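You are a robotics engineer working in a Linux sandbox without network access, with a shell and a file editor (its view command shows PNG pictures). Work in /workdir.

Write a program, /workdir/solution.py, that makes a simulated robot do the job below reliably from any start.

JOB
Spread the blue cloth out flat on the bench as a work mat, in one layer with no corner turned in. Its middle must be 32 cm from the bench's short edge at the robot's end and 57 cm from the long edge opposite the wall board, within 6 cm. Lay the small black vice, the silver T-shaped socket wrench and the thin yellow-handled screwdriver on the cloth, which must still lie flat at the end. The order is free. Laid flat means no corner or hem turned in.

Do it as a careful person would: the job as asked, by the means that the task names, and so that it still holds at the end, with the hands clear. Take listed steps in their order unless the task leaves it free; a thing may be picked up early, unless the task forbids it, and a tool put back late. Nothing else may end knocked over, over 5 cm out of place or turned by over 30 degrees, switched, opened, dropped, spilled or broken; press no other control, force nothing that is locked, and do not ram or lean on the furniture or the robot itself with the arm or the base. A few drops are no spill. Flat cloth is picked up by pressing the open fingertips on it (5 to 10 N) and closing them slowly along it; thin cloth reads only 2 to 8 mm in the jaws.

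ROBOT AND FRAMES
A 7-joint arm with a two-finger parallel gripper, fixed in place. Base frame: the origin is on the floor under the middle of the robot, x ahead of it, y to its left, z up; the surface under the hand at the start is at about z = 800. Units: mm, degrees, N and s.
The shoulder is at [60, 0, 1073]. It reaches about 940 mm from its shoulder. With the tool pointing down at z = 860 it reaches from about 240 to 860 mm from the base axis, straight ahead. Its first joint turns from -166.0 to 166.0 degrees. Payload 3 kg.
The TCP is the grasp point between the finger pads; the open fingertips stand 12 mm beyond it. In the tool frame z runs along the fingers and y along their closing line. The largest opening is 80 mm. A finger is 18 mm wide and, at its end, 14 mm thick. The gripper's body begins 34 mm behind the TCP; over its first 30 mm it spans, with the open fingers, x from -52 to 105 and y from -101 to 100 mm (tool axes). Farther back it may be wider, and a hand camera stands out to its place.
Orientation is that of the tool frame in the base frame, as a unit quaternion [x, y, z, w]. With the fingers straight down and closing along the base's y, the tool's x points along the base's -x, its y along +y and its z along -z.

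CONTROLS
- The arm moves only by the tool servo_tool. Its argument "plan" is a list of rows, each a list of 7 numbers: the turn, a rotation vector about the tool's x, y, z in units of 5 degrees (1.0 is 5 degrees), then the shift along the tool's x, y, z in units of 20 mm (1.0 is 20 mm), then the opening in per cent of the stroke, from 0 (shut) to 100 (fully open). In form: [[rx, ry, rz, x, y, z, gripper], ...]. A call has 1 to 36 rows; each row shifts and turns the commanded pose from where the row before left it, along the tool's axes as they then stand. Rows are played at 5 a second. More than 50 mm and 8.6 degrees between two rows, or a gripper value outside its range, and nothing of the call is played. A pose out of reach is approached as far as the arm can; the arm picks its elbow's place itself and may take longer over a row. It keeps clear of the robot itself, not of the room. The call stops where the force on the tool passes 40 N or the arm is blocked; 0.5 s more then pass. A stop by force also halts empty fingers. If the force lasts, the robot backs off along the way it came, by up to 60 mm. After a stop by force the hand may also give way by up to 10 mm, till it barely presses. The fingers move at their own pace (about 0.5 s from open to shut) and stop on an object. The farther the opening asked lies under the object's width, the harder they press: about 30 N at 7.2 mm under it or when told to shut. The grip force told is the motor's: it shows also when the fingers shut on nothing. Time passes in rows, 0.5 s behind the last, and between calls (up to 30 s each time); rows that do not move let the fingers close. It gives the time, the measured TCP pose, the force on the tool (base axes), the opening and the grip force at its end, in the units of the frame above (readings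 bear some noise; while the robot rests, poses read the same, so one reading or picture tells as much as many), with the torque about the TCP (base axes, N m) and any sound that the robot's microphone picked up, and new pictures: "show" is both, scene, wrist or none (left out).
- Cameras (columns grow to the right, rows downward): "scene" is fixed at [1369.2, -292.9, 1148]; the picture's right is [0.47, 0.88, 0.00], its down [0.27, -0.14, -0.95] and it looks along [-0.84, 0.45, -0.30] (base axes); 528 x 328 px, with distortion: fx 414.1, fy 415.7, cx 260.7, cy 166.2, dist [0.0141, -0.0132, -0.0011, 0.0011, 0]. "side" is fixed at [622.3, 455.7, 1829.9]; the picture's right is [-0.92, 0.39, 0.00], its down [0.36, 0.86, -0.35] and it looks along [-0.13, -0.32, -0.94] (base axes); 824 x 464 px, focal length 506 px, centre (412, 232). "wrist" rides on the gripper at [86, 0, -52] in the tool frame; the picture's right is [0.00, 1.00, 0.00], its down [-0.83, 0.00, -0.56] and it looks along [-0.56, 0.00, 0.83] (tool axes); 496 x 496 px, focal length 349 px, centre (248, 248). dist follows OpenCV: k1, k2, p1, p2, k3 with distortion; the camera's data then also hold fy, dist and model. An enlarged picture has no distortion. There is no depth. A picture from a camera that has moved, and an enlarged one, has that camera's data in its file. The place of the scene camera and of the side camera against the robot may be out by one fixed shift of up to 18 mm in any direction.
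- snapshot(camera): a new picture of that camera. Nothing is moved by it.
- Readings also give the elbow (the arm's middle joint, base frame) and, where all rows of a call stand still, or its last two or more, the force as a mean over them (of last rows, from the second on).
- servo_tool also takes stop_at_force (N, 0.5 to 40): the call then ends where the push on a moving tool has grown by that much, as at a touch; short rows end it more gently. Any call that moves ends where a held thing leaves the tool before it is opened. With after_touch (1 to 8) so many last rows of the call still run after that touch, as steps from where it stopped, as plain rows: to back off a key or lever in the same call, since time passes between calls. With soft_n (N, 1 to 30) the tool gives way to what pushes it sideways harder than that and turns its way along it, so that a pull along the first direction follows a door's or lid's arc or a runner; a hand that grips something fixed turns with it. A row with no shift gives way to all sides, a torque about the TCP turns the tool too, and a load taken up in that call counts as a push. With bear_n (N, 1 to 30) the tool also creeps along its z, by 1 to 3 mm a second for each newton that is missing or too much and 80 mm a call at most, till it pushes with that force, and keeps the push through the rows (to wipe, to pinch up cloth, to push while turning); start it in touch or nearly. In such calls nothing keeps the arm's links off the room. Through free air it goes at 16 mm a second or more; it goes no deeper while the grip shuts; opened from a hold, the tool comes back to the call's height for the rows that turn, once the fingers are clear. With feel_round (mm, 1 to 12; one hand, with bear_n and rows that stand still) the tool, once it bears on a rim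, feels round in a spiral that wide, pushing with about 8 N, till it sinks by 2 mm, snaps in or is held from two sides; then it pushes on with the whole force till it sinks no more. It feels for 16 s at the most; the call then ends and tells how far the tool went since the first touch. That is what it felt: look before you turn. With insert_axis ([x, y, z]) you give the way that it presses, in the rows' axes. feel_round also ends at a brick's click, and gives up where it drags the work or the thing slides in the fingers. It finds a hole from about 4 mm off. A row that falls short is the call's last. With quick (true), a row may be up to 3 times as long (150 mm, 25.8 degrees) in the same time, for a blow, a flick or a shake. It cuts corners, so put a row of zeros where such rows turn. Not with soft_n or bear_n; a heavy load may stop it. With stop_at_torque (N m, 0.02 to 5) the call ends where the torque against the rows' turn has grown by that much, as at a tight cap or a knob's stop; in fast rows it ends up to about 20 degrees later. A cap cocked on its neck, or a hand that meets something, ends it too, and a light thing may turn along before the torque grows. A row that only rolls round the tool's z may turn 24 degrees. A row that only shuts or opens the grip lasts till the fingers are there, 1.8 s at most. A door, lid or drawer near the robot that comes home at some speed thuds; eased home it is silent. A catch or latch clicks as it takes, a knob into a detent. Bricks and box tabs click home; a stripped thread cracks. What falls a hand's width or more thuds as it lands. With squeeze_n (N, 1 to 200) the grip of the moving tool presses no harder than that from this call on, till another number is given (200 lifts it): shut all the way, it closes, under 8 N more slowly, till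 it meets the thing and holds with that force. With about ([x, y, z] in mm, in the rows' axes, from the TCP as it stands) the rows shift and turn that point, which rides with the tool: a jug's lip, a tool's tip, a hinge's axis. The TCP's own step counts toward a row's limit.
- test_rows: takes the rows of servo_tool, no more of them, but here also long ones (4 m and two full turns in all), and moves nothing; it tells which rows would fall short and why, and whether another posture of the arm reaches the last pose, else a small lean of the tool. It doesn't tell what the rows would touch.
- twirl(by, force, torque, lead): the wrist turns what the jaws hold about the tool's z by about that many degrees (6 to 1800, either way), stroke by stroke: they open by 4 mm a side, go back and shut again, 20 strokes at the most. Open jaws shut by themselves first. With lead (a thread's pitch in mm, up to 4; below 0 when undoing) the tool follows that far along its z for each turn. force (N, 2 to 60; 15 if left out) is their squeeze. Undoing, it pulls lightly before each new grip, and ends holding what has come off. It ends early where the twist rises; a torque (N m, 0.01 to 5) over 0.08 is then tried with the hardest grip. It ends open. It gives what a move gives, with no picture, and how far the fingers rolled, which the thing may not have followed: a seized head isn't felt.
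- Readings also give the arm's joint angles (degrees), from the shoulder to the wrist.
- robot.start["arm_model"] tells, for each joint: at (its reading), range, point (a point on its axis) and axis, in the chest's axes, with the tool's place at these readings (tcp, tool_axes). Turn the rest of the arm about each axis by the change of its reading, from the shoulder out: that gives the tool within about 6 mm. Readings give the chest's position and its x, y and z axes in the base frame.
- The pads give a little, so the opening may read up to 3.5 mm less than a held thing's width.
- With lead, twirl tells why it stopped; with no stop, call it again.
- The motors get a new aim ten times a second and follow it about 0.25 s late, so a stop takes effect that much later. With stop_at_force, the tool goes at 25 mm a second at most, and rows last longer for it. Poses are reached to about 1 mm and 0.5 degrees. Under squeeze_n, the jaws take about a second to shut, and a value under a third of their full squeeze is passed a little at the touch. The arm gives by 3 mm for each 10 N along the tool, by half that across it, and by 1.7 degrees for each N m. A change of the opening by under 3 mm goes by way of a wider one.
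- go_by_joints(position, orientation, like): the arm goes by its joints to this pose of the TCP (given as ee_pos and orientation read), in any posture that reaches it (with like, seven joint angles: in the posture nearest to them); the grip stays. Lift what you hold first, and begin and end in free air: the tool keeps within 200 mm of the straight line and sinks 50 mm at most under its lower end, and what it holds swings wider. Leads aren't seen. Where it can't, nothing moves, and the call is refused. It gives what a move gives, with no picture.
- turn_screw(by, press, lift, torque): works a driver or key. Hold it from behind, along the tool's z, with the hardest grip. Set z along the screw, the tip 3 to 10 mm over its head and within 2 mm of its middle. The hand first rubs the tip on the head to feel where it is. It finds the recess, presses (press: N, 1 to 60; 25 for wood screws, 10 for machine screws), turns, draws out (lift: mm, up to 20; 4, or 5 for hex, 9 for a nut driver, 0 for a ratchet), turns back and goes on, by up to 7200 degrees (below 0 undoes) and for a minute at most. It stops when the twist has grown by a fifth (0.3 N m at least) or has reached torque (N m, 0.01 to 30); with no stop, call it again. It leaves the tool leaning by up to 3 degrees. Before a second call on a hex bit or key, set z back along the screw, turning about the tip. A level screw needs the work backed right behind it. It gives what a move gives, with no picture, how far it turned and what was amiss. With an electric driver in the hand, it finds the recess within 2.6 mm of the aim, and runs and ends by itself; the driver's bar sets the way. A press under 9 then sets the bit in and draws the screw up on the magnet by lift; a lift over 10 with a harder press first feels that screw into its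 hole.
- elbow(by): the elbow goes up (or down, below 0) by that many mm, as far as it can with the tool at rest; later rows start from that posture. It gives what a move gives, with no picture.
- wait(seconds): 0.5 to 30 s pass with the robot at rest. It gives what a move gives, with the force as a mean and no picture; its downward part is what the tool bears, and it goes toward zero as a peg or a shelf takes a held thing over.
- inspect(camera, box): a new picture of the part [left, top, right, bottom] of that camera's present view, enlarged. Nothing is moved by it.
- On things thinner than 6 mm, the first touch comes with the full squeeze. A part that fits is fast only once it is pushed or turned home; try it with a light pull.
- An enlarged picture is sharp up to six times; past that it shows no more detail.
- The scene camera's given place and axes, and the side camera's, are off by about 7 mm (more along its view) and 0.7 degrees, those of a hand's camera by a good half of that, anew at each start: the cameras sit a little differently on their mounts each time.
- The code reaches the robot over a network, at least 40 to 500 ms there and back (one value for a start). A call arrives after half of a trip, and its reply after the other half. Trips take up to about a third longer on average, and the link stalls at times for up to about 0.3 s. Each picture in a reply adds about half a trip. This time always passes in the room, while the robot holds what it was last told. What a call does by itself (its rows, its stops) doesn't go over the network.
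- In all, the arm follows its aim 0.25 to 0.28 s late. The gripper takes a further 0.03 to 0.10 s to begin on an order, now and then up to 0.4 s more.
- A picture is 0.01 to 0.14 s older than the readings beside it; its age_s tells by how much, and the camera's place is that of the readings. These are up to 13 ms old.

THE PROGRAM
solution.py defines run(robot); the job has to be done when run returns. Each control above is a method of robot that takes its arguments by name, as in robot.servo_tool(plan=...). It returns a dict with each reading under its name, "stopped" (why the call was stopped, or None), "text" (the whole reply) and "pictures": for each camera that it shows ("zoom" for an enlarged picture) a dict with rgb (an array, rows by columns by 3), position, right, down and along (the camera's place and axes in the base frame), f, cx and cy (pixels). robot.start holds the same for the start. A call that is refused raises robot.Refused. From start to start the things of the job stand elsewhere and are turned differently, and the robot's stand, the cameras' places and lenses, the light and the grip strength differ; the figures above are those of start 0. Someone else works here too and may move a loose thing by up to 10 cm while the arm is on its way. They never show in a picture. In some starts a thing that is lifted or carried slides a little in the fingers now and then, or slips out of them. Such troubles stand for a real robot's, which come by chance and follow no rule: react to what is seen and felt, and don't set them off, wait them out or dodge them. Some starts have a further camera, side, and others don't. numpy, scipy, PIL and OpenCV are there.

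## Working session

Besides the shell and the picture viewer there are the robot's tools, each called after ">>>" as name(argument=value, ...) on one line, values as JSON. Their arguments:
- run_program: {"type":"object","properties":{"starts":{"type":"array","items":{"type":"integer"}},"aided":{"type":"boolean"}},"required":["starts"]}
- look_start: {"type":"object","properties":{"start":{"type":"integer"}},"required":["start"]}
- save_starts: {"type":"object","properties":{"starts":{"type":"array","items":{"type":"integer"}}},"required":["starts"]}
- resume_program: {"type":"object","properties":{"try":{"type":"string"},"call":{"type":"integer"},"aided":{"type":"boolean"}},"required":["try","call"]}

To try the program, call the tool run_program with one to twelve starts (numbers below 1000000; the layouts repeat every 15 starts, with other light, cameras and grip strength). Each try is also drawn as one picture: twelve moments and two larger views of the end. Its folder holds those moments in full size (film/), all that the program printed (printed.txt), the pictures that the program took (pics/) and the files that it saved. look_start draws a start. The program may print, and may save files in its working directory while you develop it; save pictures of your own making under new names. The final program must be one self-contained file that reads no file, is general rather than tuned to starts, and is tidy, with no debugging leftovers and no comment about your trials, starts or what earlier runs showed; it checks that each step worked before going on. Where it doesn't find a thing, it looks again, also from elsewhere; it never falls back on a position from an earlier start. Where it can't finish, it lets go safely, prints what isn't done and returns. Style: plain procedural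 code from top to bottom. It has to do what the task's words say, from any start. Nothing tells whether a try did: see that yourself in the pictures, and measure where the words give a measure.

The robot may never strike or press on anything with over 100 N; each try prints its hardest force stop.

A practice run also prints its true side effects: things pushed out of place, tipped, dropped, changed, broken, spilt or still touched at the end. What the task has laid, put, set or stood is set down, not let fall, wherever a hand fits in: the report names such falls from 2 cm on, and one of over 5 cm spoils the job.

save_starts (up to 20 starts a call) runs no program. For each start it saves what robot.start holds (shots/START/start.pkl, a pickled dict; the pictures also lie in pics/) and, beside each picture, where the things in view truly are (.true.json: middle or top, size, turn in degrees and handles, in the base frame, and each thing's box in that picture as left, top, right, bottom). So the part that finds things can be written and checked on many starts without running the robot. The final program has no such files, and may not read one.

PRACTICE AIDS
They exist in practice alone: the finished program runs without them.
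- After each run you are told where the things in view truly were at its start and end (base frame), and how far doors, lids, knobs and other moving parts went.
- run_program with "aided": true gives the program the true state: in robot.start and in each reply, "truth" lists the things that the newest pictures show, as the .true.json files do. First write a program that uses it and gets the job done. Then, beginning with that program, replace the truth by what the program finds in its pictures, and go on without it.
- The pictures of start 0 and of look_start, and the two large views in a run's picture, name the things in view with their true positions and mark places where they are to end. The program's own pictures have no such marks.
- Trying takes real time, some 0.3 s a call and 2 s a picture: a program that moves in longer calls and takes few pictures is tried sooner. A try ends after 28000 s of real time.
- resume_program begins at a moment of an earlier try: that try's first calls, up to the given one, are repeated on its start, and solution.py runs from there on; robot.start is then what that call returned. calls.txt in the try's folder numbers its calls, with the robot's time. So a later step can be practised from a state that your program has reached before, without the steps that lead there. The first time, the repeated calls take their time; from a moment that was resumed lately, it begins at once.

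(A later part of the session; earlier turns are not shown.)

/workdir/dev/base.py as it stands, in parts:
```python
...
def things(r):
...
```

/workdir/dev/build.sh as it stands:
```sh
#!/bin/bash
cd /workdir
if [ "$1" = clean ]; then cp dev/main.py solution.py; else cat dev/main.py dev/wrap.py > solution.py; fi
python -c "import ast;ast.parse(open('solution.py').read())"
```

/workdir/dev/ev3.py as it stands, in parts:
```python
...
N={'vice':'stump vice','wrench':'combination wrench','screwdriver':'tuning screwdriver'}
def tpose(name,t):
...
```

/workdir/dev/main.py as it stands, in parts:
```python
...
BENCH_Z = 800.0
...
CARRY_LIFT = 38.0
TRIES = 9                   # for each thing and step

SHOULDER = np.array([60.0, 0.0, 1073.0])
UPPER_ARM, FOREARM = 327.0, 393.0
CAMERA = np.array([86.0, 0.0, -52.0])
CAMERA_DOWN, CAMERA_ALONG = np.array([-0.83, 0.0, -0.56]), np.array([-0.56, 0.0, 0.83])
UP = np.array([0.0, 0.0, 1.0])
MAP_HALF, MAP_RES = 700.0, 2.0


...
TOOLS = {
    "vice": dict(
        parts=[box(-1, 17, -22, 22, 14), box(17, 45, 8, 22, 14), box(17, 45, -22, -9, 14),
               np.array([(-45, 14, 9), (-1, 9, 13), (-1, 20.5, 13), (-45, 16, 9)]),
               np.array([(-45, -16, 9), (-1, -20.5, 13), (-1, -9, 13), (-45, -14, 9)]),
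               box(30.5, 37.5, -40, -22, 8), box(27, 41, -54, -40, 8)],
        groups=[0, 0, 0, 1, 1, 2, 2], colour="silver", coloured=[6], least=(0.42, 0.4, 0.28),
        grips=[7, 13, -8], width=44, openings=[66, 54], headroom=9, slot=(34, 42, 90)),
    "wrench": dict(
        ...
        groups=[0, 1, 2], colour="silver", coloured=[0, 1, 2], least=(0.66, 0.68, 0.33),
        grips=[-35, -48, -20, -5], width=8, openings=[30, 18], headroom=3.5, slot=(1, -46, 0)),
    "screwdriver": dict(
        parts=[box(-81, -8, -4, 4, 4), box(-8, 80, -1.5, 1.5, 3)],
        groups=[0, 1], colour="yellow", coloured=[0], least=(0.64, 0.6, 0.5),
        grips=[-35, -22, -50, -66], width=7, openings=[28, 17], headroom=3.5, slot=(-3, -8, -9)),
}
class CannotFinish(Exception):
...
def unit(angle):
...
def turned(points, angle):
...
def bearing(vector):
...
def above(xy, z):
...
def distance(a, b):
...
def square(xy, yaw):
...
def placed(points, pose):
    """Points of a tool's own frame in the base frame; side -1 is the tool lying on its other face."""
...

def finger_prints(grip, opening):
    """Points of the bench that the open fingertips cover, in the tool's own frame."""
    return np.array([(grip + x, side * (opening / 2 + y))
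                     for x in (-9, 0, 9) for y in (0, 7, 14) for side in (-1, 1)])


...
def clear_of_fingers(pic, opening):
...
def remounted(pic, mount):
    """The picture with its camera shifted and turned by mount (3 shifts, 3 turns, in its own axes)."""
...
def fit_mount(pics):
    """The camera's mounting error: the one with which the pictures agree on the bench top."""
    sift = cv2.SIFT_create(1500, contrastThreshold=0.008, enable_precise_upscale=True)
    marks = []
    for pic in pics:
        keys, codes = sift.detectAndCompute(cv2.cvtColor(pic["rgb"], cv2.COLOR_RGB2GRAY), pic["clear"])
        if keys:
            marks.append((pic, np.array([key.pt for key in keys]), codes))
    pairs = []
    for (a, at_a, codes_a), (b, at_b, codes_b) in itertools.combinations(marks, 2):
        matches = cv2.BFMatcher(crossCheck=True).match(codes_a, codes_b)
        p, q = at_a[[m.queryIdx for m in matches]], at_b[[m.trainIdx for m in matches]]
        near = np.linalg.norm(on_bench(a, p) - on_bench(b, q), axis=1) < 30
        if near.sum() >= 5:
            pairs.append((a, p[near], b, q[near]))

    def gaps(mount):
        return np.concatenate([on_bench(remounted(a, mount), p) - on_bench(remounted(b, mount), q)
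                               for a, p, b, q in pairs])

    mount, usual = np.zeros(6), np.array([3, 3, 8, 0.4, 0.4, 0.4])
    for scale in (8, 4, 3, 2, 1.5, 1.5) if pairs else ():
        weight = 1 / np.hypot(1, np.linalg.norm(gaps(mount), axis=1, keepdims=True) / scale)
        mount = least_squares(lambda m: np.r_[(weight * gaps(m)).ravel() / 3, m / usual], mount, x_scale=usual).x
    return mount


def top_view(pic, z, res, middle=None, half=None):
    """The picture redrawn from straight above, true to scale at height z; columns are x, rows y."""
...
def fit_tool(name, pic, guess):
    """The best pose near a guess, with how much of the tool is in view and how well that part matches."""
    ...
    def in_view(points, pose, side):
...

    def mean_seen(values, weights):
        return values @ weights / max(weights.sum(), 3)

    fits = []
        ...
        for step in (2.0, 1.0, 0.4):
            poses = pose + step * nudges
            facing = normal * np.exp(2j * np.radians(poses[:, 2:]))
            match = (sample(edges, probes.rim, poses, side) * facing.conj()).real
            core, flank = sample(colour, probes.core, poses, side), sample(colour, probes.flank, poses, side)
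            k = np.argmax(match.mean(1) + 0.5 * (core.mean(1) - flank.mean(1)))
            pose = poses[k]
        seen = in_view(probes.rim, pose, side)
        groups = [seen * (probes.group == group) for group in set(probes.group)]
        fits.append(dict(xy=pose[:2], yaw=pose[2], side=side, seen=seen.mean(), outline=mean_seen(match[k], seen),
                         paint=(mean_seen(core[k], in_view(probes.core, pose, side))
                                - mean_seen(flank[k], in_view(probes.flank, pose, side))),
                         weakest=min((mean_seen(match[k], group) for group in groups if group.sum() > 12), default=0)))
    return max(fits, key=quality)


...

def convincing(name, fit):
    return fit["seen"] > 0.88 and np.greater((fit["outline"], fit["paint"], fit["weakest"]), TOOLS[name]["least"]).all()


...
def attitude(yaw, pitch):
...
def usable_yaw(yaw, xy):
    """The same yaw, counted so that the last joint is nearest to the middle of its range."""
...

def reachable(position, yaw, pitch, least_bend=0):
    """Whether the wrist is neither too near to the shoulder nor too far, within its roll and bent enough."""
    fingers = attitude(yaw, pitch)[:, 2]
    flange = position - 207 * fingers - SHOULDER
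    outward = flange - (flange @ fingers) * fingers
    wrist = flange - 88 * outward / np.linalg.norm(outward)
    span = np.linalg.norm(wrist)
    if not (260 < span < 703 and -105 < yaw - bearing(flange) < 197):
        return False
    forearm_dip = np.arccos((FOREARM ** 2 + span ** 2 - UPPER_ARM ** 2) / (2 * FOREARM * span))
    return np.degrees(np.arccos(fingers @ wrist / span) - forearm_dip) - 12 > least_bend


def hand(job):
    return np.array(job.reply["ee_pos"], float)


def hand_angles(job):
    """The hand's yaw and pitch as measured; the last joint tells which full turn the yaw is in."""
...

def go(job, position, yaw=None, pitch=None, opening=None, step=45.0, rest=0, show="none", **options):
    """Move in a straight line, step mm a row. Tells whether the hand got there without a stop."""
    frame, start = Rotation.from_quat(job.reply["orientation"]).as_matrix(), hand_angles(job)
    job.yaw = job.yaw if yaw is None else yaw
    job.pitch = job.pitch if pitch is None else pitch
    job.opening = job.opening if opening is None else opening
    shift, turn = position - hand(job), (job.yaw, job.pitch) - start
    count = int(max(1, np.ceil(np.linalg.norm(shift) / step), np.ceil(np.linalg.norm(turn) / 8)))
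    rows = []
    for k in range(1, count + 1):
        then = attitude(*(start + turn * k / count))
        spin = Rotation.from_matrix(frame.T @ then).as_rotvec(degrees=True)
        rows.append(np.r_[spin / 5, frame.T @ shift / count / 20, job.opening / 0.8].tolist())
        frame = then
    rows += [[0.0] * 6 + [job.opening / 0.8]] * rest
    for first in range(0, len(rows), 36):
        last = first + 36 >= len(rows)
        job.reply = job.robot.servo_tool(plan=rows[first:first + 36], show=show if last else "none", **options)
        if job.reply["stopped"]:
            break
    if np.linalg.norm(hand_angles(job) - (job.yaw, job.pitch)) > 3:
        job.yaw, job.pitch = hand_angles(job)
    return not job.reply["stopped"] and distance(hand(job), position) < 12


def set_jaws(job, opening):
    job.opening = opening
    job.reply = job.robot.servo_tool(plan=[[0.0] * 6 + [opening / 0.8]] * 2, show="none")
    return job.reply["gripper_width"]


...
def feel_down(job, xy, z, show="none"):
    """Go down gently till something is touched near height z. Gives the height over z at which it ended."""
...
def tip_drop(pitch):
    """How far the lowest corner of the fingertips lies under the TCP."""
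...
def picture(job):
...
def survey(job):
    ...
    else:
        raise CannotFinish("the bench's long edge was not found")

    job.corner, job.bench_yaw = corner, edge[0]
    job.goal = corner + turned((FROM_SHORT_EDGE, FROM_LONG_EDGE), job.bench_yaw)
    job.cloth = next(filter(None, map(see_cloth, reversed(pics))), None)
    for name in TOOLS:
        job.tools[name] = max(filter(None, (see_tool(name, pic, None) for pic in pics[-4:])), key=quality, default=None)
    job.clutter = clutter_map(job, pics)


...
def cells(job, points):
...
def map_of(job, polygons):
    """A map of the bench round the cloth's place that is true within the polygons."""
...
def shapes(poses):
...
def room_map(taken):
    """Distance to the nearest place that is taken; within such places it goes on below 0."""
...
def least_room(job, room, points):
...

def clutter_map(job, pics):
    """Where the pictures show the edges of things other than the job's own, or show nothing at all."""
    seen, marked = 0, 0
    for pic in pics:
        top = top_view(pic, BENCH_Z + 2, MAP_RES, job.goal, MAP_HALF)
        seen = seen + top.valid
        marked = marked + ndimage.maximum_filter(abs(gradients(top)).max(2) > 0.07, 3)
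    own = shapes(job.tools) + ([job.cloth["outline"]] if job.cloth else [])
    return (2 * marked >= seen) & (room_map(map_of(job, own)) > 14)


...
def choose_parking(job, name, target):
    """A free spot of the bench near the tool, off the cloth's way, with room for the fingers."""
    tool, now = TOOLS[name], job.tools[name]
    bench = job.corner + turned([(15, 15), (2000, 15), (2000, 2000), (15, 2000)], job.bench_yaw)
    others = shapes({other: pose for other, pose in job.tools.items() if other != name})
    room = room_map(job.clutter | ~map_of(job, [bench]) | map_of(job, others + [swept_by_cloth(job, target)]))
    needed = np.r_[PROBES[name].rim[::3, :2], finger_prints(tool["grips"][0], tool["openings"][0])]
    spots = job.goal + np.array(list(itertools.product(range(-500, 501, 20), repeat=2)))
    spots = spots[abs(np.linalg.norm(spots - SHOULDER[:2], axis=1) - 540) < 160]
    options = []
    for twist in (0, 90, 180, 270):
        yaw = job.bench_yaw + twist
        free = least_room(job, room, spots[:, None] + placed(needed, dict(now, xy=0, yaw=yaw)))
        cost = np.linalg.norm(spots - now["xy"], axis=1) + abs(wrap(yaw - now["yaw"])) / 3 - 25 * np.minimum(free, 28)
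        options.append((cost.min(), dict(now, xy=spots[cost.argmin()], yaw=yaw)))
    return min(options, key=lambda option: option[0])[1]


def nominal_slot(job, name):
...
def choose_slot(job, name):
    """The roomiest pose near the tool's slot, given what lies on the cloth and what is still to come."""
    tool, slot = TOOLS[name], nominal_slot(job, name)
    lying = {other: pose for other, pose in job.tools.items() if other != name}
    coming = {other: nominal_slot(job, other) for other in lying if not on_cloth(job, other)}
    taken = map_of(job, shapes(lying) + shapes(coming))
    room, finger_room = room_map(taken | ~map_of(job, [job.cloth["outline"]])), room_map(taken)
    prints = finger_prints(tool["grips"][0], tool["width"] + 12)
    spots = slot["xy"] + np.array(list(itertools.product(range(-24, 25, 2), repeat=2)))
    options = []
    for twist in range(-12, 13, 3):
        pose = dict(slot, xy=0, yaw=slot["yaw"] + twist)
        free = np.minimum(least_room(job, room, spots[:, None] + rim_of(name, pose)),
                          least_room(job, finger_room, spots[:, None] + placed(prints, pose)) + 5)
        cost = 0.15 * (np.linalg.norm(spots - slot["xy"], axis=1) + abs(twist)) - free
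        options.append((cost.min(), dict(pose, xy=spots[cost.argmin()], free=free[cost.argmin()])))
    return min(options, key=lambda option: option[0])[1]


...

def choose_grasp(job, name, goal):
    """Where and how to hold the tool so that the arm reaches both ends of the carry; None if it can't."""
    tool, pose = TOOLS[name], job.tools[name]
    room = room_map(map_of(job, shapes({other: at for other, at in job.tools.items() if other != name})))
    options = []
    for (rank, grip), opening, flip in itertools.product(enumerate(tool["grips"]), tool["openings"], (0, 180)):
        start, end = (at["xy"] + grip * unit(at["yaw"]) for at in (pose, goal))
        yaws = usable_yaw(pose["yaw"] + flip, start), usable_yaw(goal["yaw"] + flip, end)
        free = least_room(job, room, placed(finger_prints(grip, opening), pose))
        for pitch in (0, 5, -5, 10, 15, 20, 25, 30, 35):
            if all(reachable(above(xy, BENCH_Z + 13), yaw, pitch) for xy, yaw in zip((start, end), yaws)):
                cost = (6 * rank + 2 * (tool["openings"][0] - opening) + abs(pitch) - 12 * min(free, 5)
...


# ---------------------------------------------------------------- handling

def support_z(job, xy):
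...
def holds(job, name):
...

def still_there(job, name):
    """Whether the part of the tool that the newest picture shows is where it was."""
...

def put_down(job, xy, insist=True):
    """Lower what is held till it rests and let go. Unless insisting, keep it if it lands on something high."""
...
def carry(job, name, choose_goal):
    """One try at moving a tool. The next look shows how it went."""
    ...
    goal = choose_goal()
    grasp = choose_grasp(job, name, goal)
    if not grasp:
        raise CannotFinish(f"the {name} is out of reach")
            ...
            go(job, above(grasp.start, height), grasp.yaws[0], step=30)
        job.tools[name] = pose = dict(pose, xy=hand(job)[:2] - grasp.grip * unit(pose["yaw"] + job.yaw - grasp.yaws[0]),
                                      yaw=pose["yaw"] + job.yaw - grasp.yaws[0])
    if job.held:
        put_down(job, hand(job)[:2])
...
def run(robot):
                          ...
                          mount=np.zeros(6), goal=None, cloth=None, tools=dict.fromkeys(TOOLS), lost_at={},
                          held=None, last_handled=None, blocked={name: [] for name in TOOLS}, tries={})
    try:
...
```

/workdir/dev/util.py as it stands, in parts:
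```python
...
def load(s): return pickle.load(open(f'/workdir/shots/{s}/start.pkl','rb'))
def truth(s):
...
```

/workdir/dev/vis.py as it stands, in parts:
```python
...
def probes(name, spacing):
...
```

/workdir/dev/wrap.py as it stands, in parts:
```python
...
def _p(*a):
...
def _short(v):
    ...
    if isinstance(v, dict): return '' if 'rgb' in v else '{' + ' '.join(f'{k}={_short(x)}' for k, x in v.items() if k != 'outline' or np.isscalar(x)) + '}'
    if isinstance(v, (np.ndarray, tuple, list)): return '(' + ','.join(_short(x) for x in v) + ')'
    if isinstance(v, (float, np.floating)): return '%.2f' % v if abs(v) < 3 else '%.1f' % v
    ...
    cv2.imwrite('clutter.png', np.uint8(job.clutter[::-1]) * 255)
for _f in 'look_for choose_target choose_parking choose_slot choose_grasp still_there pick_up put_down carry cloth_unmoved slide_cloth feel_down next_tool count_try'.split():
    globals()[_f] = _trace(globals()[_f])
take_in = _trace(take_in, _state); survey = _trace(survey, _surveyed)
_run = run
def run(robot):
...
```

View /workdir/dev/o.png

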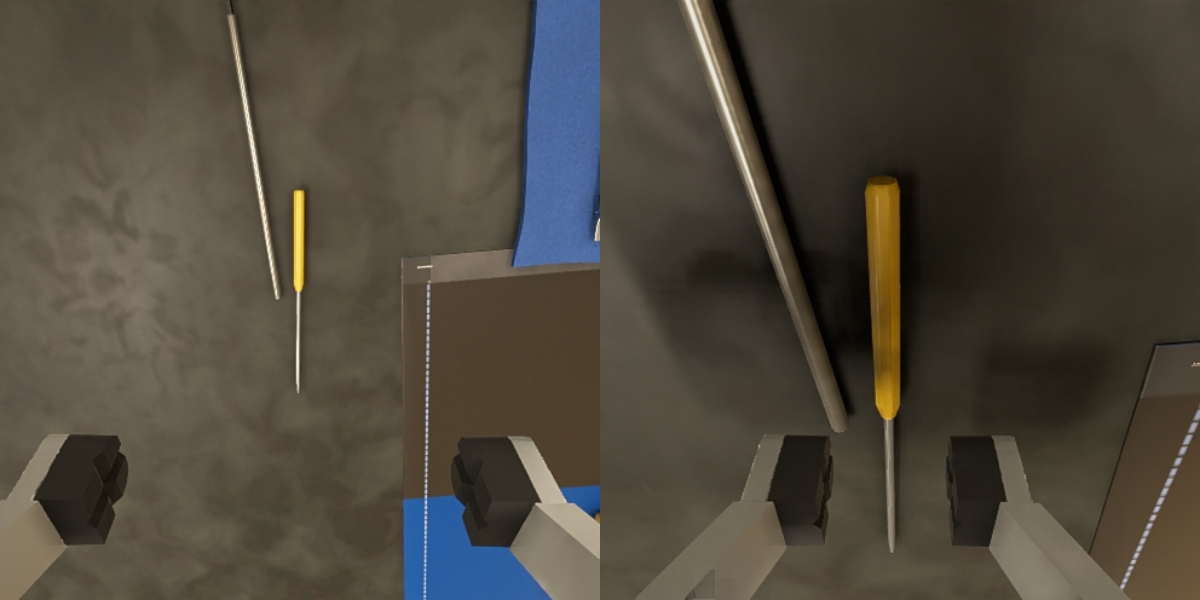

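```bash
cd /workdir/dev && python - <<'EOF'
s=open('main.py').read()
def rep(a,b,n=1):
    global s
    assert s.count(a)==n,(a,s.count(a))
    s=s.replace(a,b)
def between(a,b,new):
    global s
    i=s.index(a);j=s.index(b,i)
    s=s[:i]+new+s[j:]
rep('TRIES = 9                   #','TRIES = 12                  #')
rep('''UPPER_ARM, FOREARM = 327.0, 393.0
''','''UPPER_ARM, FOREARM = 327.0, 393.0
LEAST_SPAN, MOST_SPAN = 260.0, 705.0        # from the shoulder to the wrist
''')
between('def reachable(','def hand(job)','''def wrist_of(position, yaw, pitch):
    """Where the wrist is, from the shoulder, with the hand at that pose."""
    fingers = attitude(yaw, pitch)[:, 2]
    flange = position - 207 * fingers - SHOULDER
    outward = flange - (flange @ fingers) * fingers
    return flange - 88 * outward / np.linalg.norm(outward)


def reachable(position, yaw, pitch, least_bend=0):
    """Whether the wrist is neither too near to the shoulder nor too far, within its roll and bent enough."""
    wrist = wrist_of(position, yaw, pitch)
    span = np.linalg.norm(wrist)
    if not (LEAST_SPAN < span < MOST_SPAN and -108 < yaw - bearing(wrist) < 203):
        return False
    forearm_dip = np.arccos((FOREARM ** 2 + span ** 2 - UPPER_ARM ** 2) / (2 * FOREARM * span))
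    return np.degrees(np.arccos(attitude(yaw, pitch)[:, 2] @ wrist / span) - forearm_dip) - 12 > least_bend


def path(start, end, step):
    """Poses (x, y, z, yaw, pitch) a row apart: a straight line, bent where that would be out of reach."""
    fewest = np.ceil(max(1, distance(start[:3], end[:3]) / step, distance(start[3:], end[3:]) / 8))
    for count in itertools.count(int(fewest)):
        poses = np.linspace(start, end, count + 1)
        for pose in poses[1:-1]:
            wrist = wrist_of(pose[:3], *pose[3:])
            span = np.linalg.norm(wrist)
            pose[:2] += unit(bearing(wrist)) * (np.clip(span, LEAST_SPAN - 12, MOST_SPAN + 4) - span)
        if np.linalg.norm(np.diff(poses[:, :3], axis=0), axis=1).max() < 49:
            return poses


''')
between('def go(job','def set_jaws','''def go(job, position, yaw=None, pitch=None, opening=None, step=45.0, rest=0, show="none", **options):
    """Move step mm a row, then rest for some rows. Tells whether the hand got there without a stop."""
    job.yaw = job.yaw if yaw is None else yaw
    job.pitch = job.pitch if pitch is None else pitch
    job.opening = job.opening if opening is None else opening
    poses = path(np.r_[hand(job), hand_angles(job)], np.r_[position, job.yaw, job.pitch], step)
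    frame, rows = Rotation.from_quat(job.reply["orientation"]).as_matrix(), []
    for before, pose in zip(poses, [*poses[1:]]):
        then = attitude(*pose[3:])
        spin = Rotation.from_matrix(frame.T @ then).as_rotvec(degrees=True)
        rows.append(np.r_[spin / 5, frame.T @ (pose - before)[:3] / 20, job.opening / 0.8].tolist())
        frame = then
    rows += [[0.0] * 6 + [job.opening / 0.8]] * rest
    for first in range(0, len(rows), 36):
        last = first + 36 >= len(rows)
        job.reply = job.robot.servo_tool(plan=rows[first:first + 36], show=show if last else "none", **options)
        if job.reply["stopped"] or distance(hand(job), poses[min(first + 36, len(poses) - 1), :3]) > 25:
            break
    if distance(hand_angles(job), (job.yaw, job.pitch)) > 3:
        job.yaw, job.pitch = hand_angles(job)
    return not job.reply["stopped"] and distance(hand(job), position) < 12


''')
rep('zip(poses, [*poses[1:]])','zip(poses, poses[1:])')
rep('''    def mean_seen(values, weights):
        return values @ weights / max(weights.sum(), 3)
''','''    def mean_seen(values, weights, unseen=0.0):
        return values @ weights / weights.sum() if weights.sum() > 10 else unseen
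''')
rep('''        groups = [seen * (probes.group == group) for group in set(probes.group)]
''','')
rep('''in_view(probes.core, pose, side))
''','''in_view(probes.core, pose, side), 1.0)
''')
rep('''                         weakest=min((mean_seen(match[k], group) for group in groups if group.sum() > 12), default=0)))''',
'''                         weakest=min(mean_seen(match[k], seen * (probes.group == g), 1.0) for g in set(probes.group))))''')
rep('''def convincing(name, fit):
    return fit["seen"] > 0.88 and np.greater((fit["outline"], fit["paint"], fit["weakest"]), TOOLS[name]["least"]).all()
''','''def matches(name, fit, share=1.0):
    return np.greater((fit["outline"], fit["paint"], fit["weakest"]), share * np.array(TOOLS[name]["least"])).all()


def convincing(name, fit):
    return fit["seen"] > 0.9 and matches(name, fit)
''')
rep('''        matches = cv2.BFMatcher(crossCheck=True).match(codes_a, codes_b)
        p, q = at_a[[m.queryIdx for m in matches]], at_b[[m.trainIdx for m in matches]]''',
'''        alike = cv2.BFMatcher(crossCheck=True).match(codes_a, codes_b)
        p, q = at_a[[m.queryIdx for m in alike]], at_b[[m.trainIdx for m in alike]]''')
rep('''def clutter_map(job, pics):
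    """Where the pictures show the edges of things other than the job's own, or show nothing at all."""''',
'''def clutter_map(job, pics, margin):
    """Where the pictures show nothing at all, or edges that are over margin away from the job's own things."""''')
rep('''    own = shapes(job.tools) + ([job.cloth["outline"]] if job.cloth else [])
    return (2 * marked >= seen) & (room_map(map_of(job, own)) > 14)''','''    own = shapes(job.tools) + ([job.cloth["outline"]] if job.cloth else [])
    return (2 * marked >= seen) & (room_map(map_of(job, own)) > margin)''')
rep('job.clutter = clutter_map(job, pics)','job.clutter = clutter_map(job, pics, 14)')
between('def choose_grasp(','# ---------------------------------------------------------------- handling','''def choose_grasp(job, name, goal, clutter=False):
    """Where and how to hold the tool so that the fingers have room and the arm reaches both ends of the carry."""
    tool, pose = TOOLS[name], job.tools[name]
    room = room_map(clutter | map_of(job, shapes({other: at for other, at in job.tools.items() if other != name})))
    options = []
    for (rank, grip), opening, flip in itertools.product(enumerate(tool["grips"]), tool["openings"], (0, 180)):
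        start, end = (at["xy"] + grip * unit(at["yaw"]) for at in (pose, goal))
        yaws = usable_yaw(pose["yaw"] + flip, start), usable_yaw(goal["yaw"] + flip, end)
        free = least_room(job, room, placed(finger_prints(grip, opening), pose))
        for pitch in (0, 5, -5, 10, -10, 15, -15, 20, 25, 30, 35):
            if all(reachable(above(xy, BENCH_Z + 13), yaw, pitch) for xy, yaw in zip((start, end), yaws)):
                cost = (5 * rank + 1.5 * (tool["openings"][0] - opening) + abs(pitch) - 10 * min(free, 2)
                        + (abs(yaws[0] - job.yaw) + abs(yaws[1] - yaws[0])) / 30
                        + 25 * job.failed[name].count((grip, opening)))
                options.append(SimpleNamespace(cost=cost, start=start, end=end, yaws=yaws, pitch=pitch,
                                               grip=grip, opening=opening))
                break
    return min(options, key=lambda option: option.cost, default=None)


''')
between('def still_there(','def put_down(','''def ease_aside(job):
    """Spread the fingers slowly while one rests on a neighbouring thing, which moves it off by a few mm."""
    widths = np.arange(job.opening + 4, min(80, job.opening + 25), 4)
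    job.reply = job.robot.servo_tool(plan=[[0.0] * 6 + [width / 0.8] for width in widths], bear_n=3, show="none")
    job.opening = widths[-1]


def pick_up(job, name, grasp):
    """Close the fingers on the tool just over what it lies on, and lift it."""
    tool, support = TOOLS[name], support_z(job, grasp.start)
    touch_z = support + tip_drop(grasp.pitch)
    if not (go(job, above(grasp.start, touch_z + 70), grasp.yaws[0], grasp.pitch, grasp.opening)
            and go(job, above(grasp.start, touch_z + 27))):
        job.failed[name].append((grasp.grip, grasp.opening))
        return False
    landed = feel_down(job, grasp.start, touch_z)
    go(job, above(grasp.start, hand(job)[2] + (2.0 if support > BENCH_Z else 1.0)), show="wrist")
    if not matches(name, fit_tool(name, picture(job), job.tools[name]), 0.7):
        return False
    job.failed[name].append((grasp.grip, grasp.opening))
    if landed > tool["headroom"]:
        if len(job.failed[name]) > 1:
            ease_aside(job)
        return False
    set_jaws(job, 0)
    if not holds(job, name):
        set_jaws(job, min(grasp.opening, job.reply["gripper_width"] + 14))
        return False
    job.failed[name].clear()
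    job.held, job.held_over = name, hand(job)[2] - support
    return go(job, above(grasp.start, hand(job)[2] + CARRY_LIFT), step=13) and holds(job, name)


''')
rep('''    grasp = choose_grasp(job, name, goal)
    if not grasp:''','''    grasp = choose_grasp(job, name, goal, clutter_map(job, [picture(job)], 7))
    if not grasp:''')
rep('blocked={name','failed={name')
rep('grips=[-35, -22, -50, -66], width=7, openings=[28, 17]','grips=[-35, -22, -50, -62, -74], width=7, openings=[28, 21, 15]')
rep('grips=[-35, -48, -20, -5], width=8, openings=[30, 18]','grips=[-35, -48, -20, -5], width=8, openings=[30, 22, 16]')
rep('openings=[66, 54]','openings=[66, 60, 54]')
open('main.py','w').write(s)
w=open('wrap.py').read().replace('still_there ','matches ease_aside ').replace("for _f in 'look_for","for _f in 'look_for").replace(' matches ',' ')
w=w.replace("_run = run","""_matches = matches
def matches(name, fit, share=1.0):
    out = _matches(name, fit, share)
    if share < 1: _p('there?', name, _short(fit), out)
    return out
_run = run""")
w=w.replace("if isinstance(v, (np.ndarray, tuple, list)):","if isinstance(v, np.ndarray) and v.size > 20: return ''\n    if isinstance(v, (np.ndarray, tuple, list)):")
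open('wrap.py','w').write(w)
EOF
cat > ev4.py <<'EOF'
# touch-level check and local clutter, offline
import sys,pickle,re
from main import *
from ev3 import tpose,N
for run_ in sys.argv[1:]:
    D=pickle.load(open(f'../runs/{run_}/views.pkl','rb'))
    log=open(f'../runs/{run_}/log.txt').read()
    m=np.array(re.search(r'mount \[(.*?)\]',log).group(1).split(),float)
    for i,d in enumerate(D):
        if d['pic']['position'][2]>872 or d['width']>70: continue
        pic=remounted(dict(d['pic'],clear=clear_of_fingers(d['pic'],d['width'])),m)
        name='vice' if d['width']>50 else 'wrench' if d['width']>29 else 'screwdriver'
        xy,y=tpose(name,d['truth'][N[name]])
        s=f'{run_} {i} {name:11s}'
        for off,dy in (((0,0),0),((25,0),0),((-25,0),0),((50,0),0),((-50,0),0),((10,5),20)):
            f=fit_tool(name,pic,dict(xy=xy+turned(off,y),yaw=y+dy)); s+=f" | {f['outline']:.2f} {f['paint']:.2f} {f['weakest']:.2f} {'*' if matches(name,f,.7) else ' '}"
        print(s)
EOF
python ev4.py 007_start8 007_start9 007_start10 007_start11
```

```text
007_start8 10 vice        | 0.53 1.00 0.41 * | 0.10 1.00 -0.03   | 0.32 1.00 0.20 * | 0.15 1.00 0.15   | 0.15 1.00 -0.10   | 0.18 1.00 0.11  
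007_start8 21 vice        | 0.54 1.00 0.43 * | 0.03 1.00 -0.09   | 0.33 1.00 0.18   | 0.18 1.00 0.15   | 0.14 0.15 -0.26   | 0.19 1.00 0.18  
007_start8 25 wrench      | 0.87 0.76 0.91 * | 0.78 0.67 0.05   | 0.79 0.68 0.79 * | 0.73 0.70 -0.40   | 0.74 0.67 0.74 * | 0.31 0.05 0.10  
007_start8 29 screwdriver | 0.84 0.96 0.79 * | 0.80 0.61 0.73 * | 0.74 0.69 0.61 * | 0.72 0.41 0.66   | 0.66 0.54 0.45 * | 0.26 0.16 -0.06  
007_start9 14 vice        | 0.52 1.00 0.44 * | 0.13 1.00 0.01   | 0.32 1.00 0.21 * | 0.15 1.00 0.09   | 0.16 0.05 -0.11   | 0.17 1.00 0.16  
007_start9 22 vice        | 0.50 1.00 0.35 * | 0.18 1.00 0.13   | 0.27 1.00 0.11   | 0.16 1.00 0.12   | 0.17 0.02 -0.04   | 0.17 1.00 0.14  
007_start9 26 wrench      | 0.75 0.87 0.55 * | 0.62 0.27 0.25   | 0.54 0.42 0.24   | 0.69 0.83 -0.54   | 0.45 0.60 0.17   | 0.41 0.23 0.08  
007_start9 30 screwdriver | 0.83 0.97 0.78 * | 0.76 0.66 0.69 * | 0.73 0.72 0.58 * | 0.65 0.44 0.60 * | 0.68 0.55 0.41 * | 0.34 0.23 -0.00  
007_start10 14 vice        | 0.51 1.00 0.42 * | 0.12 1.00 -0.07   | 0.28 1.00 0.12   | 0.11 1.00 0.11   | 0.19 1.00 -0.09   | 0.17 1.00 0.10  
007_start10 18 wrench      | 0.73 0.87 0.48 * | 0.64 0.35 0.17   | 0.46 0.45 0.23   | 0.66 0.83 -0.59   | 0.42 0.59 -0.09   | 0.45 0.30 0.25  
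007_start10 22 screwdriver | 0.54 1.00 0.54 * | 0.16 1.00 0.16   | 0.00 1.00 1.00   | 0.07 1.00 0.07   | 0.00 1.00 1.00   | 0.08 1.00 0.08  
007_start10 48 screwdriver | 0.66 0.76 0.60 * | 0.51 0.75 0.51 * | 0.47 0.66 0.23   | 0.53 0.70 0.53 * | 0.43 0.22 -0.13   | 0.63 0.59 0.63 *
007_start11 14 vice        | 0.53 1.00 0.29 * | 0.13 1.00 -0.19   | 0.27 1.00 0.19   | 0.10 1.00 0.10   | 0.18 1.00 -0.10   | 0.18 1.00 0.13  
007_start11 18 wrench      | 0.86 0.83 0.90 * | 0.72 0.77 -0.25   | 0.81 0.75 0.81 * | 0.70 0.79 -0.45   | 0.77 0.76 0.77 * | 0.46 0.25 0.28  
007_start11 22 screwdriver | 0.00 1.00 1.00   | 0.00 1.00 1.00   | 0.00 1.00 1.00   | 0.00 1.00 1.00   | 0.00 1.00 1.00   | 0.00 1.00 1.00  
```

```bash
cd /workdir/dev && cat > ev5.py <<'EOF'
# reach coverage for moved tools, and grasp choice beside the file
import pickle,re,time
from main import *
from util import truth,frame
from ev3 import tpose,N
rng=np.random.default_rng(0)
def mkjob(s):
    b=truth(s)['bench left side'];o=np.array(b['top'][:2]);A=b['yaw']
    job=SimpleNamespace(goal=o,bench_yaw=A,yaw=A,tools=dict.fromkeys(TOOLS),failed={n:[] for n in TOOLS})
    job.cloth=dict(xy=o+turned((-24,12),A),yaw=A,outline=square(o+turned((-24,12),A),A))
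    return job,o,A
import main
_rm=main.room_map
main.room_map=lambda t: np.full(t.shape,100.0)
for s in range(15):
    job,o,A=mkjob(s);out=[]
    for name,p,y in (('screwdriver',(180,-219),-5),('wrench',(159,-128),6),('vice',(-40,-100),0)):
        bad=0;P=[]
        for k in range(24):
            job.tools=dict.fromkeys(TOOLS)
            job.tools[name]=dict(xy=o+turned(p,A)+unit(k*15)*100,yaw=A+y+rng.uniform(-1,1)*(180 if name=='vice' else 30),side=1)
            g=main.choose_grasp(job,name,nominal_slot(job,name))
            bad+=g is None
            if g: P.append(g.pitch)
        out.append((name,bad,min(P),max(P)))
    print(s,turned(-o,-A).round(),out)
main.room_map=_rm
D=pickle.load(open('../runs/007_start10/views.pkl','rb'));log=open('../runs/007_start10/log.txt').read()
m=np.array(re.search(r'mount \[(.*?)\]',log).group(1).split(),float)
job,o,A=mkjob(10);ims=[]
for i,name in ((28,'screwdriver'),(20,'screwdriver'),(16,'wrench'),(12,'vice')):
    d=D[i];pic=remounted(dict(d['pic'],clear=clear_of_fingers(d['pic'],d['width'])),m)
    for n in TOOLS:
        xy,y=tpose(n,d['truth'][N[n]]);job.tools[n]=fit_tool(n,pic,dict(xy=xy,yaw=y))
    t=time.time();C=clutter_map(job,[pic],7);g=choose_grasp(job,name,nominal_slot(job,name),C);print(name,g,time.time()-t)
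    im=np.uint8(top_view(pic,802,2,job.goal,MAP_HALF).rgb);im[C,0]=200
    for q in cells(job,placed(finger_prints(g.grip,g.opening),job.tools[name])): im[int(round(q[1])),int(round(q[0]))]=(0,255,0)
    c=np.int32(cells(job,job.tools[name]['xy']));ims.append(cv2.resize(im[c[1]-60:c[1]+60,c[0]-60:c[0]+60][::-1],(400,400),interpolation=cv2.INTER_NEAREST))
cv2.imwrite('o.png',np.hstack(ims)[:,:,::-1])
EOF
python ev5.py
```

```text
0 [-640.  -50.] [('screwdriver', 0, -15, 0), ('wrench', 0, -10, 0), ('vice', 0, 0, 0)]
1 [-590.    0.] [('screwdriver', 0, -10, 0), ('wrench', 0, 0, 0), ('vice', 0, 0, 0)]
2 [-590.    0.] [('screwdriver', 0, -10, 0), ('wrench', 0, 0, 0), ('vice', 0, 0, 0)]
3 [-690.   49.] [('screwdriver', 10, -15, 0), ('wrench', 7, -15, 0), ('vice', 0, 0, 0)]
4 [-641.   -0.] [('screwdriver', 0, -15, 0), ('wrench', 0, -15, 0), ('vice', 0, 0, 0)]
5 [-590.    0.] [('screwdriver', 0, -10, 0), ('wrench', 0, -5, 0), ('vice', 0, 0, 0)]
6 [-690.  -49.] [('screwdriver', 6, -15, 0), ('wrench', 6, -15, 0), ('vice', 0, 0, 0)]
7 [-640.    0.] [('screwdriver', 0, -15, 0), ('wrench', 0, -10, 0), ('vice', 0, 0, 0)]
8 [-640.  -50.] [('screwdriver', 0, -15, 0), ('wrench', 0, -10, 0), ('vice', 0, 0, 0)]
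9 [-590.    0.] [('screwdriver', 0, -10, 0), ('wrench', 0, 0, 0), ('vice', 0, 0, 0)]
10 [-590.    0.] [('screwdriver', 0, -10, 0), ('wrench', 0, 0, 0), ('vice', 0, 0, 0)]
11 [-640.   50.] [('screwdriver', 4, -15, 0), ('wrench', 2, -15, 0), ('vice', 0, 0, 0)]
12 [-689.   50.] [('screwdriver', 9, -15, 0), ('wrench', 8, -15, 0), ('vice', 0, 0, 0)]
13 [-590.   50.] [('screwdriver', 0, -10, 0), ('wrench', 0, -5, 0), ('vice', 0, 0, 0)]
14 [-590.   50.] [('screwdriver', 0, -10, 0), ('wrench', 0, 0, 0), ('vice', 0, 0, 0)]
screwdriver namespace(cost=np.float64(81.7991828065603), start=array([637.59986138, 294.63592871]), end=array([377.28131591, 387.80526848]), yaws=(np.float64(39.39999999999999), np.float64(36.0)), pitch=0, grip=-22, opening=28) 0.28623461723327637
screwdriver namespace(cost=np.float64(-19.7), start=array([672.95432493, 367.38443204]), end=array([366.76409498, 380.1640602 ]), yaws=(np.float64(39.400000000000006), np.float64(36.0)), pitch=0, grip=-35, opening=28) 0.33306884765625
wrench namespace(cost=np.float64(124.79359184682345), start=array([599.32233756, 412.29047389]), end=array([400.02943725, 351.94617613]), yaws=(np.float64(51.0), np.float64(45.0)), pitch=0, grip=-35, opening=30) 0.22073054313659668
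vice namespace(cost=np.float64(38.852216152557276), start=array([465.16799371, 267.41794848]), end=array([376.69491347, 471.44722215]), yaws=(np.float64(80.40000000000002), np.float64(135.0)), pitch=0, grip=13, opening=60) 0.23801684379577637
```

View /workdir/dev/o.png

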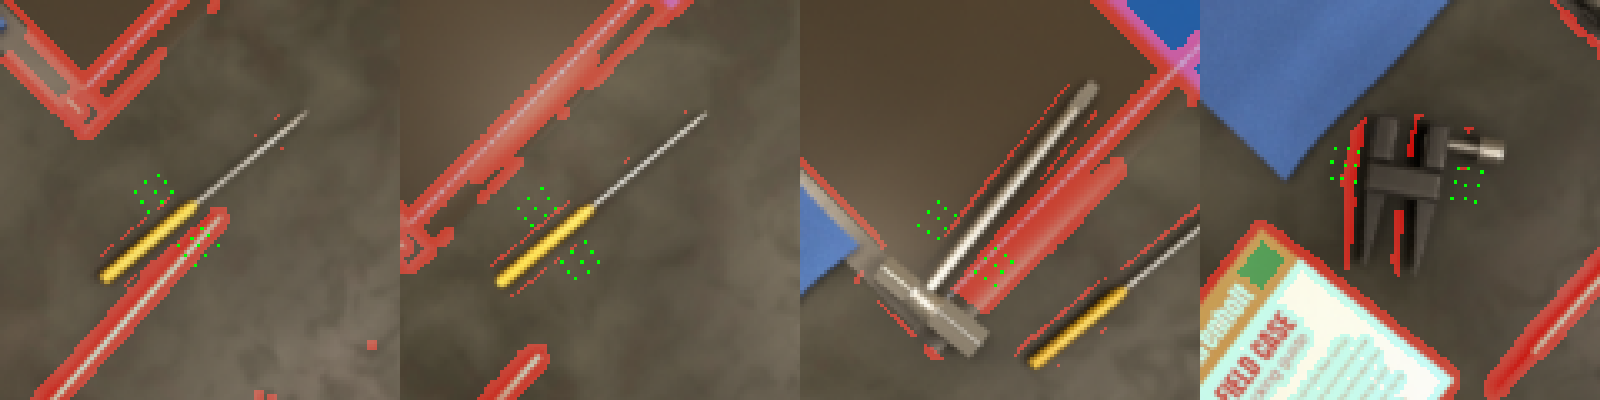

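```bash
cd /workdir/dev && python - <<'EOF'
s=open('main.py').read()
def rep(a,b,n=1):
    global s
    assert s.count(a)==n,(a,s.count(a))
    s=s.replace(a,b)
def between(a,b,new):
    global s
    i=s.index(a);j=s.index(b,i)
    s=s[:i]+new+s[j:]
rep('least_bend=0)','least_bend=-20)')
rep('-108 < yaw - bearing(wrist) < 203','-110 < yaw - bearing(wrist) < 204')
rep('least=(0.64, 0.6, 0.5)','least=(0.64, 0.66, 0.5)')
rep('''def finger_prints(grip, opening):
    """Points of the bench that the open fingertips cover, in the tool's own frame."""
    return np.array([(grip + x, side * (opening / 2 + y))
                     for x in (-9, 0, 9) for y in (0, 7, 14) for side in (-1, 1)])
''','''def finger_prints(opening):
    """Points that the open fingertips cover, from the middle between them."""
    return np.array([(x, side * (opening / 2 + y)) for x in (-9, 0, 9) for y in (0, 7, 14) for side in (-1, 1)])
''')
rep('finger_prints(tool["grips"][0], tool["openings"][0])','finger_prints(tool["openings"][0]) + (tool["grips"][0], 0)')
rep('finger_prints(tool["grips"][0], tool["width"] + 12)','finger_prints(tool["width"] + 12) + (tool["grips"][0], 0)')
between('def choose_grasp(','# ---------------------------------------------------------------- handling','''def earlier_grasps(job, name):
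    """The grasps that were tried on the tool where it lies now."""
    return [grasp for xy, grasp in job.tried if distance(xy, job.tools[name]["xy"]) < 15]


def choose_grasp(job, name, goal, clutter=None):
    """Where and how to hold the tool so that the fingers have room and the arm reaches both ends of the carry.

    At the limit of the wrist's roll, thin tools are taken askew: the jaws turn them as they shut.
    """
    tool, pose = TOOLS[name], job.tools[name]
    room = room_map(map_of(job, shapes({other: at for other, at in job.tools.items() if other != name})))
    if clutter is not None:
        room = np.minimum(room, room_map(clutter) + EDGE_BLUR)
    tried = [(grasp.grip, grasp.opening) for grasp in earlier_grasps(job, name)]
    options = []
    for grip, flip, skew in itertools.product(tool["grips"], (0, 180), tool["skews"]):
        start, end = (at["xy"] + grip * unit(at["yaw"]) for at in (pose, goal))
        yaws = usable_yaw(pose["yaw"] + flip + skew, start), usable_yaw(goal["yaw"] + flip, end)
        pitch = next((pitch for pitch in PITCHES if reachable(above(start, BENCH_Z + 13), yaws[0], pitch)
                      and reachable(above(end, BENCH_Z + 17), yaws[1], pitch)), None)
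        for opening in () if pitch is None else tool["openings"][:1 if skew else None]:
            free = least_room(job, room, start + turned(finger_prints(opening), yaws[0]))
            cost = (5 * tool["grips"].index(grip) + 1.5 * (tool["openings"][0] - opening) + abs(pitch) + 3 * abs(skew)
                    + (abs(yaws[0] - job.yaw) + abs(yaws[1] - yaws[0])) / 30
                    - 25 * np.clip(free, -2, 2) + 25 * tried.count((grip, opening)))
            options.append(SimpleNamespace(cost=cost, start=start, end=end, yaws=yaws, flip=flip, pitch=pitch,
                                           grip=grip, opening=opening))
    return min(options, key=lambda option: option.cost, default=None)


''')
rep('''MAP_HALF, MAP_RES = 700.0, 2.0
''','''MAP_HALF, MAP_RES, EDGE_BLUR = 700.0, 2.0, 5.0
PITCHES = (0, 5, -5, 10, -10, 15, -15, 20, 25, -20, 30, 35)
''')
rep('UP = np.array([0.0, 0.0, 1.0])\n','')
rep('headroom=9, slot','skews=[0], headroom=9, slot')
rep('headroom=3.5, slot','skews=[0, -12, -24], headroom=3.5, slot',2)
between('def pick_up(','def put_down(','''def pick_up(job, name, grasp):
    """Close the fingers on the tool just over what it lies on, if it is still there, and lift it."""
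    tool, support = TOOLS[name], support_z(job, grasp.start)
    touch_z = support + tip_drop(grasp.pitch)
    earlier = len(earlier_grasps(job, name))
    job.tried.append((job.tools[name]["xy"], grasp))
    if not (go(job, above(grasp.start, touch_z + 70), grasp.yaws[0], grasp.pitch, grasp.opening)
            and go(job, above(grasp.start, touch_z + 27))):
        return False
    landed = feel_down(job, grasp.start, touch_z)
    go(job, above(grasp.start, hand(job)[2] + (2.0 if support > BENCH_Z else 1.0)), show="wrist")
    if not matches(name, fit_tool(name, picture(job), job.tools[name]), 0.8 / (1 + earlier / 2)):
        return False
    if landed > tool["headroom"]:
        if 1 <= earlier <= 3:
            ease_aside(job)
        return False
    set_jaws(job, 0)
    if not holds(job, name):
        set_jaws(job, min(grasp.opening, job.reply["gripper_width"] + 14))
        return False
    job.held, job.held_over = name, hand(job)[2] - support
    return go(job, above(grasp.start, hand(job)[2] + CARRY_LIFT), step=13) and holds(job, name)


''')
rep('''    grasp = choose_grasp(job, name, goal, clutter_map(job, [picture(job)], 7))
''','''    grasp = choose_grasp(job, name, goal, clutter_map(job, [picture(job)], 7) if earlier_grasps(job, name) else None)
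''')
rep('''        job.tools[name] = pose = dict(pose, xy=hand(job)[:2] - grasp.grip * unit(pose["yaw"] + job.yaw - grasp.yaws[0]),
                                      yaw=pose["yaw"] + job.yaw - grasp.yaws[0])
''','''        yaw = job.yaw - grasp.flip
        job.tools[name] = pose = dict(pose, xy=hand(job)[:2] - grasp.grip * unit(yaw), yaw=yaw)
''')
rep('failed={name: [] for name in TOOLS}','tried=[]')
open('main.py','w').write(s)
e=open('ev5.py').read().replace('failed={n:[] for n in TOOLS}','tried=[]').replace('placed(finger_prints(g.grip,g.opening),job.tools[name])','g.start+turned(finger_prints(g.opening),g.yaws[0])').replace('range(15)','(0,3,6,11,12)')
open('ev5.py','w').write(e)
EOF
python ev5.py | cut -c1-260; ./build.sh
```

```text
0 [-640.  -50.] [('screwdriver', 0, -20, 0), ('wrench', 0, -10, 0), ('vice', 0, 0, 0)]
3 [-690.   49.] [('screwdriver', 7, -20, 30), ('wrench', 3, -20, 30), ('vice', 0, 0, 0)]
6 [-690.  -49.] [('screwdriver', 1, -20, 35), ('wrench', 0, -20, 30), ('vice', 0, 0, 0)]
11 [-640.   50.] [('screwdriver', 0, -20, 25), ('wrench', 0, -20, 0), ('vice', 0, 0, 0)]
12 [-689.   50.] [('screwdriver', 4, -20, 30), ('wrench', 0, -20, 30), ('vice', 0, 0, 0)]
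screwdriver namespace(cost=np.float64(50.3), start=array([627.55432493, 286.38443204]), end=array([366.76409498, 380.1640602 ]), yaws=(np.float64(39.39999999999999), np.float64(36.0)), flip=0, pitch=0, grip=-35, opening=28) 0.3259100914001465
screwdriver namespace(cost=np.float64(-49.7), start=array([672.95432493, 367.38443204]), end=array([366.76409498, 380.1640602 ]), yaws=(np.float64(39.400000000000006), np.float64(36.0)), flip=0, pitch=0, grip=-35, opening=28) 0.2912254333496094
wrench namespace(cost=np.float64(50.4), start=array([599.32233756, 412.29047389]), end=array([400.02943725, 351.94617613]), yaws=(np.float64(51.0), np.float64(45.0)), flip=0, pitch=0, grip=-35, opening=30) 0.3083040714263916
vice namespace(cost=np.float64(-38.0), start=array([464.16738123, 261.50197226]), end=array([380.93755416, 467.20458146]), yaws=(np.float64(80.39999999999999), np.float64(135.0)), flip=0, pitch=0, grip=7, opening=60) 0.2817080020904541
```

```bash
cd /workdir/dev && sed -i 's/- 25 \* np.clip(free, -2, 2) + 25 \* tried/- 40 * np.clip(free, -3, 2) + 30 * tried/' main.py && python ev5.py | tail -4 | cut -c1-260; ./build.sh; cat > rep.sh <<'EOF'
#!/bin/bash
# brief story of a dev run
for d in "$@"; do echo "== $d"; grep -E "count_try|there\?.*False|< pick_up False|ease_aside|left the tool|out of reach|sound|NOTFLAT|cloth None|cloth_unmoved False|put_down False|blocked|passes" /workdir/runs/$d/log.txt | sed 's/  */ /g' | cut -c1-170; done
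EOF
chmod +x rep.sh
```

```text
screwdriver namespace(cost=np.float64(111.194838544793), start=array([637.59986138, 294.63592871]), end=array([377.28131591, 387.80526848]), yaws=(np.float64(39.39999999999999), np.float64(36.0)), flip=0, pitch=0, grip=-22, opening=15) 0.4404315948486328
screwdriver namespace(cost=np.float64(-79.7), start=array([672.95432493, 367.38443204]), end=array([366.76409498, 380.1640602 ]), yaws=(np.float64(39.400000000000006), np.float64(36.0)), flip=0, pitch=0, grip=-35, opening=28) 0.2824094295501709
wrench namespace(cost=np.float64(120.4), start=array([599.32233756, 412.29047389]), end=array([400.02943725, 351.94617613]), yaws=(np.float64(51.0), np.float64(45.0)), flip=0, pitch=0, grip=-35, opening=30) 0.29039645195007324
vice namespace(cost=np.float64(-68.0), start=array([464.16738123, 261.50197226]), end=array([380.93755416, 467.20458146]), yaws=(np.float64(80.39999999999999), np.float64(135.0)), flip=0, pitch=0, grip=7, opening=60) 0.2656433582305908
```

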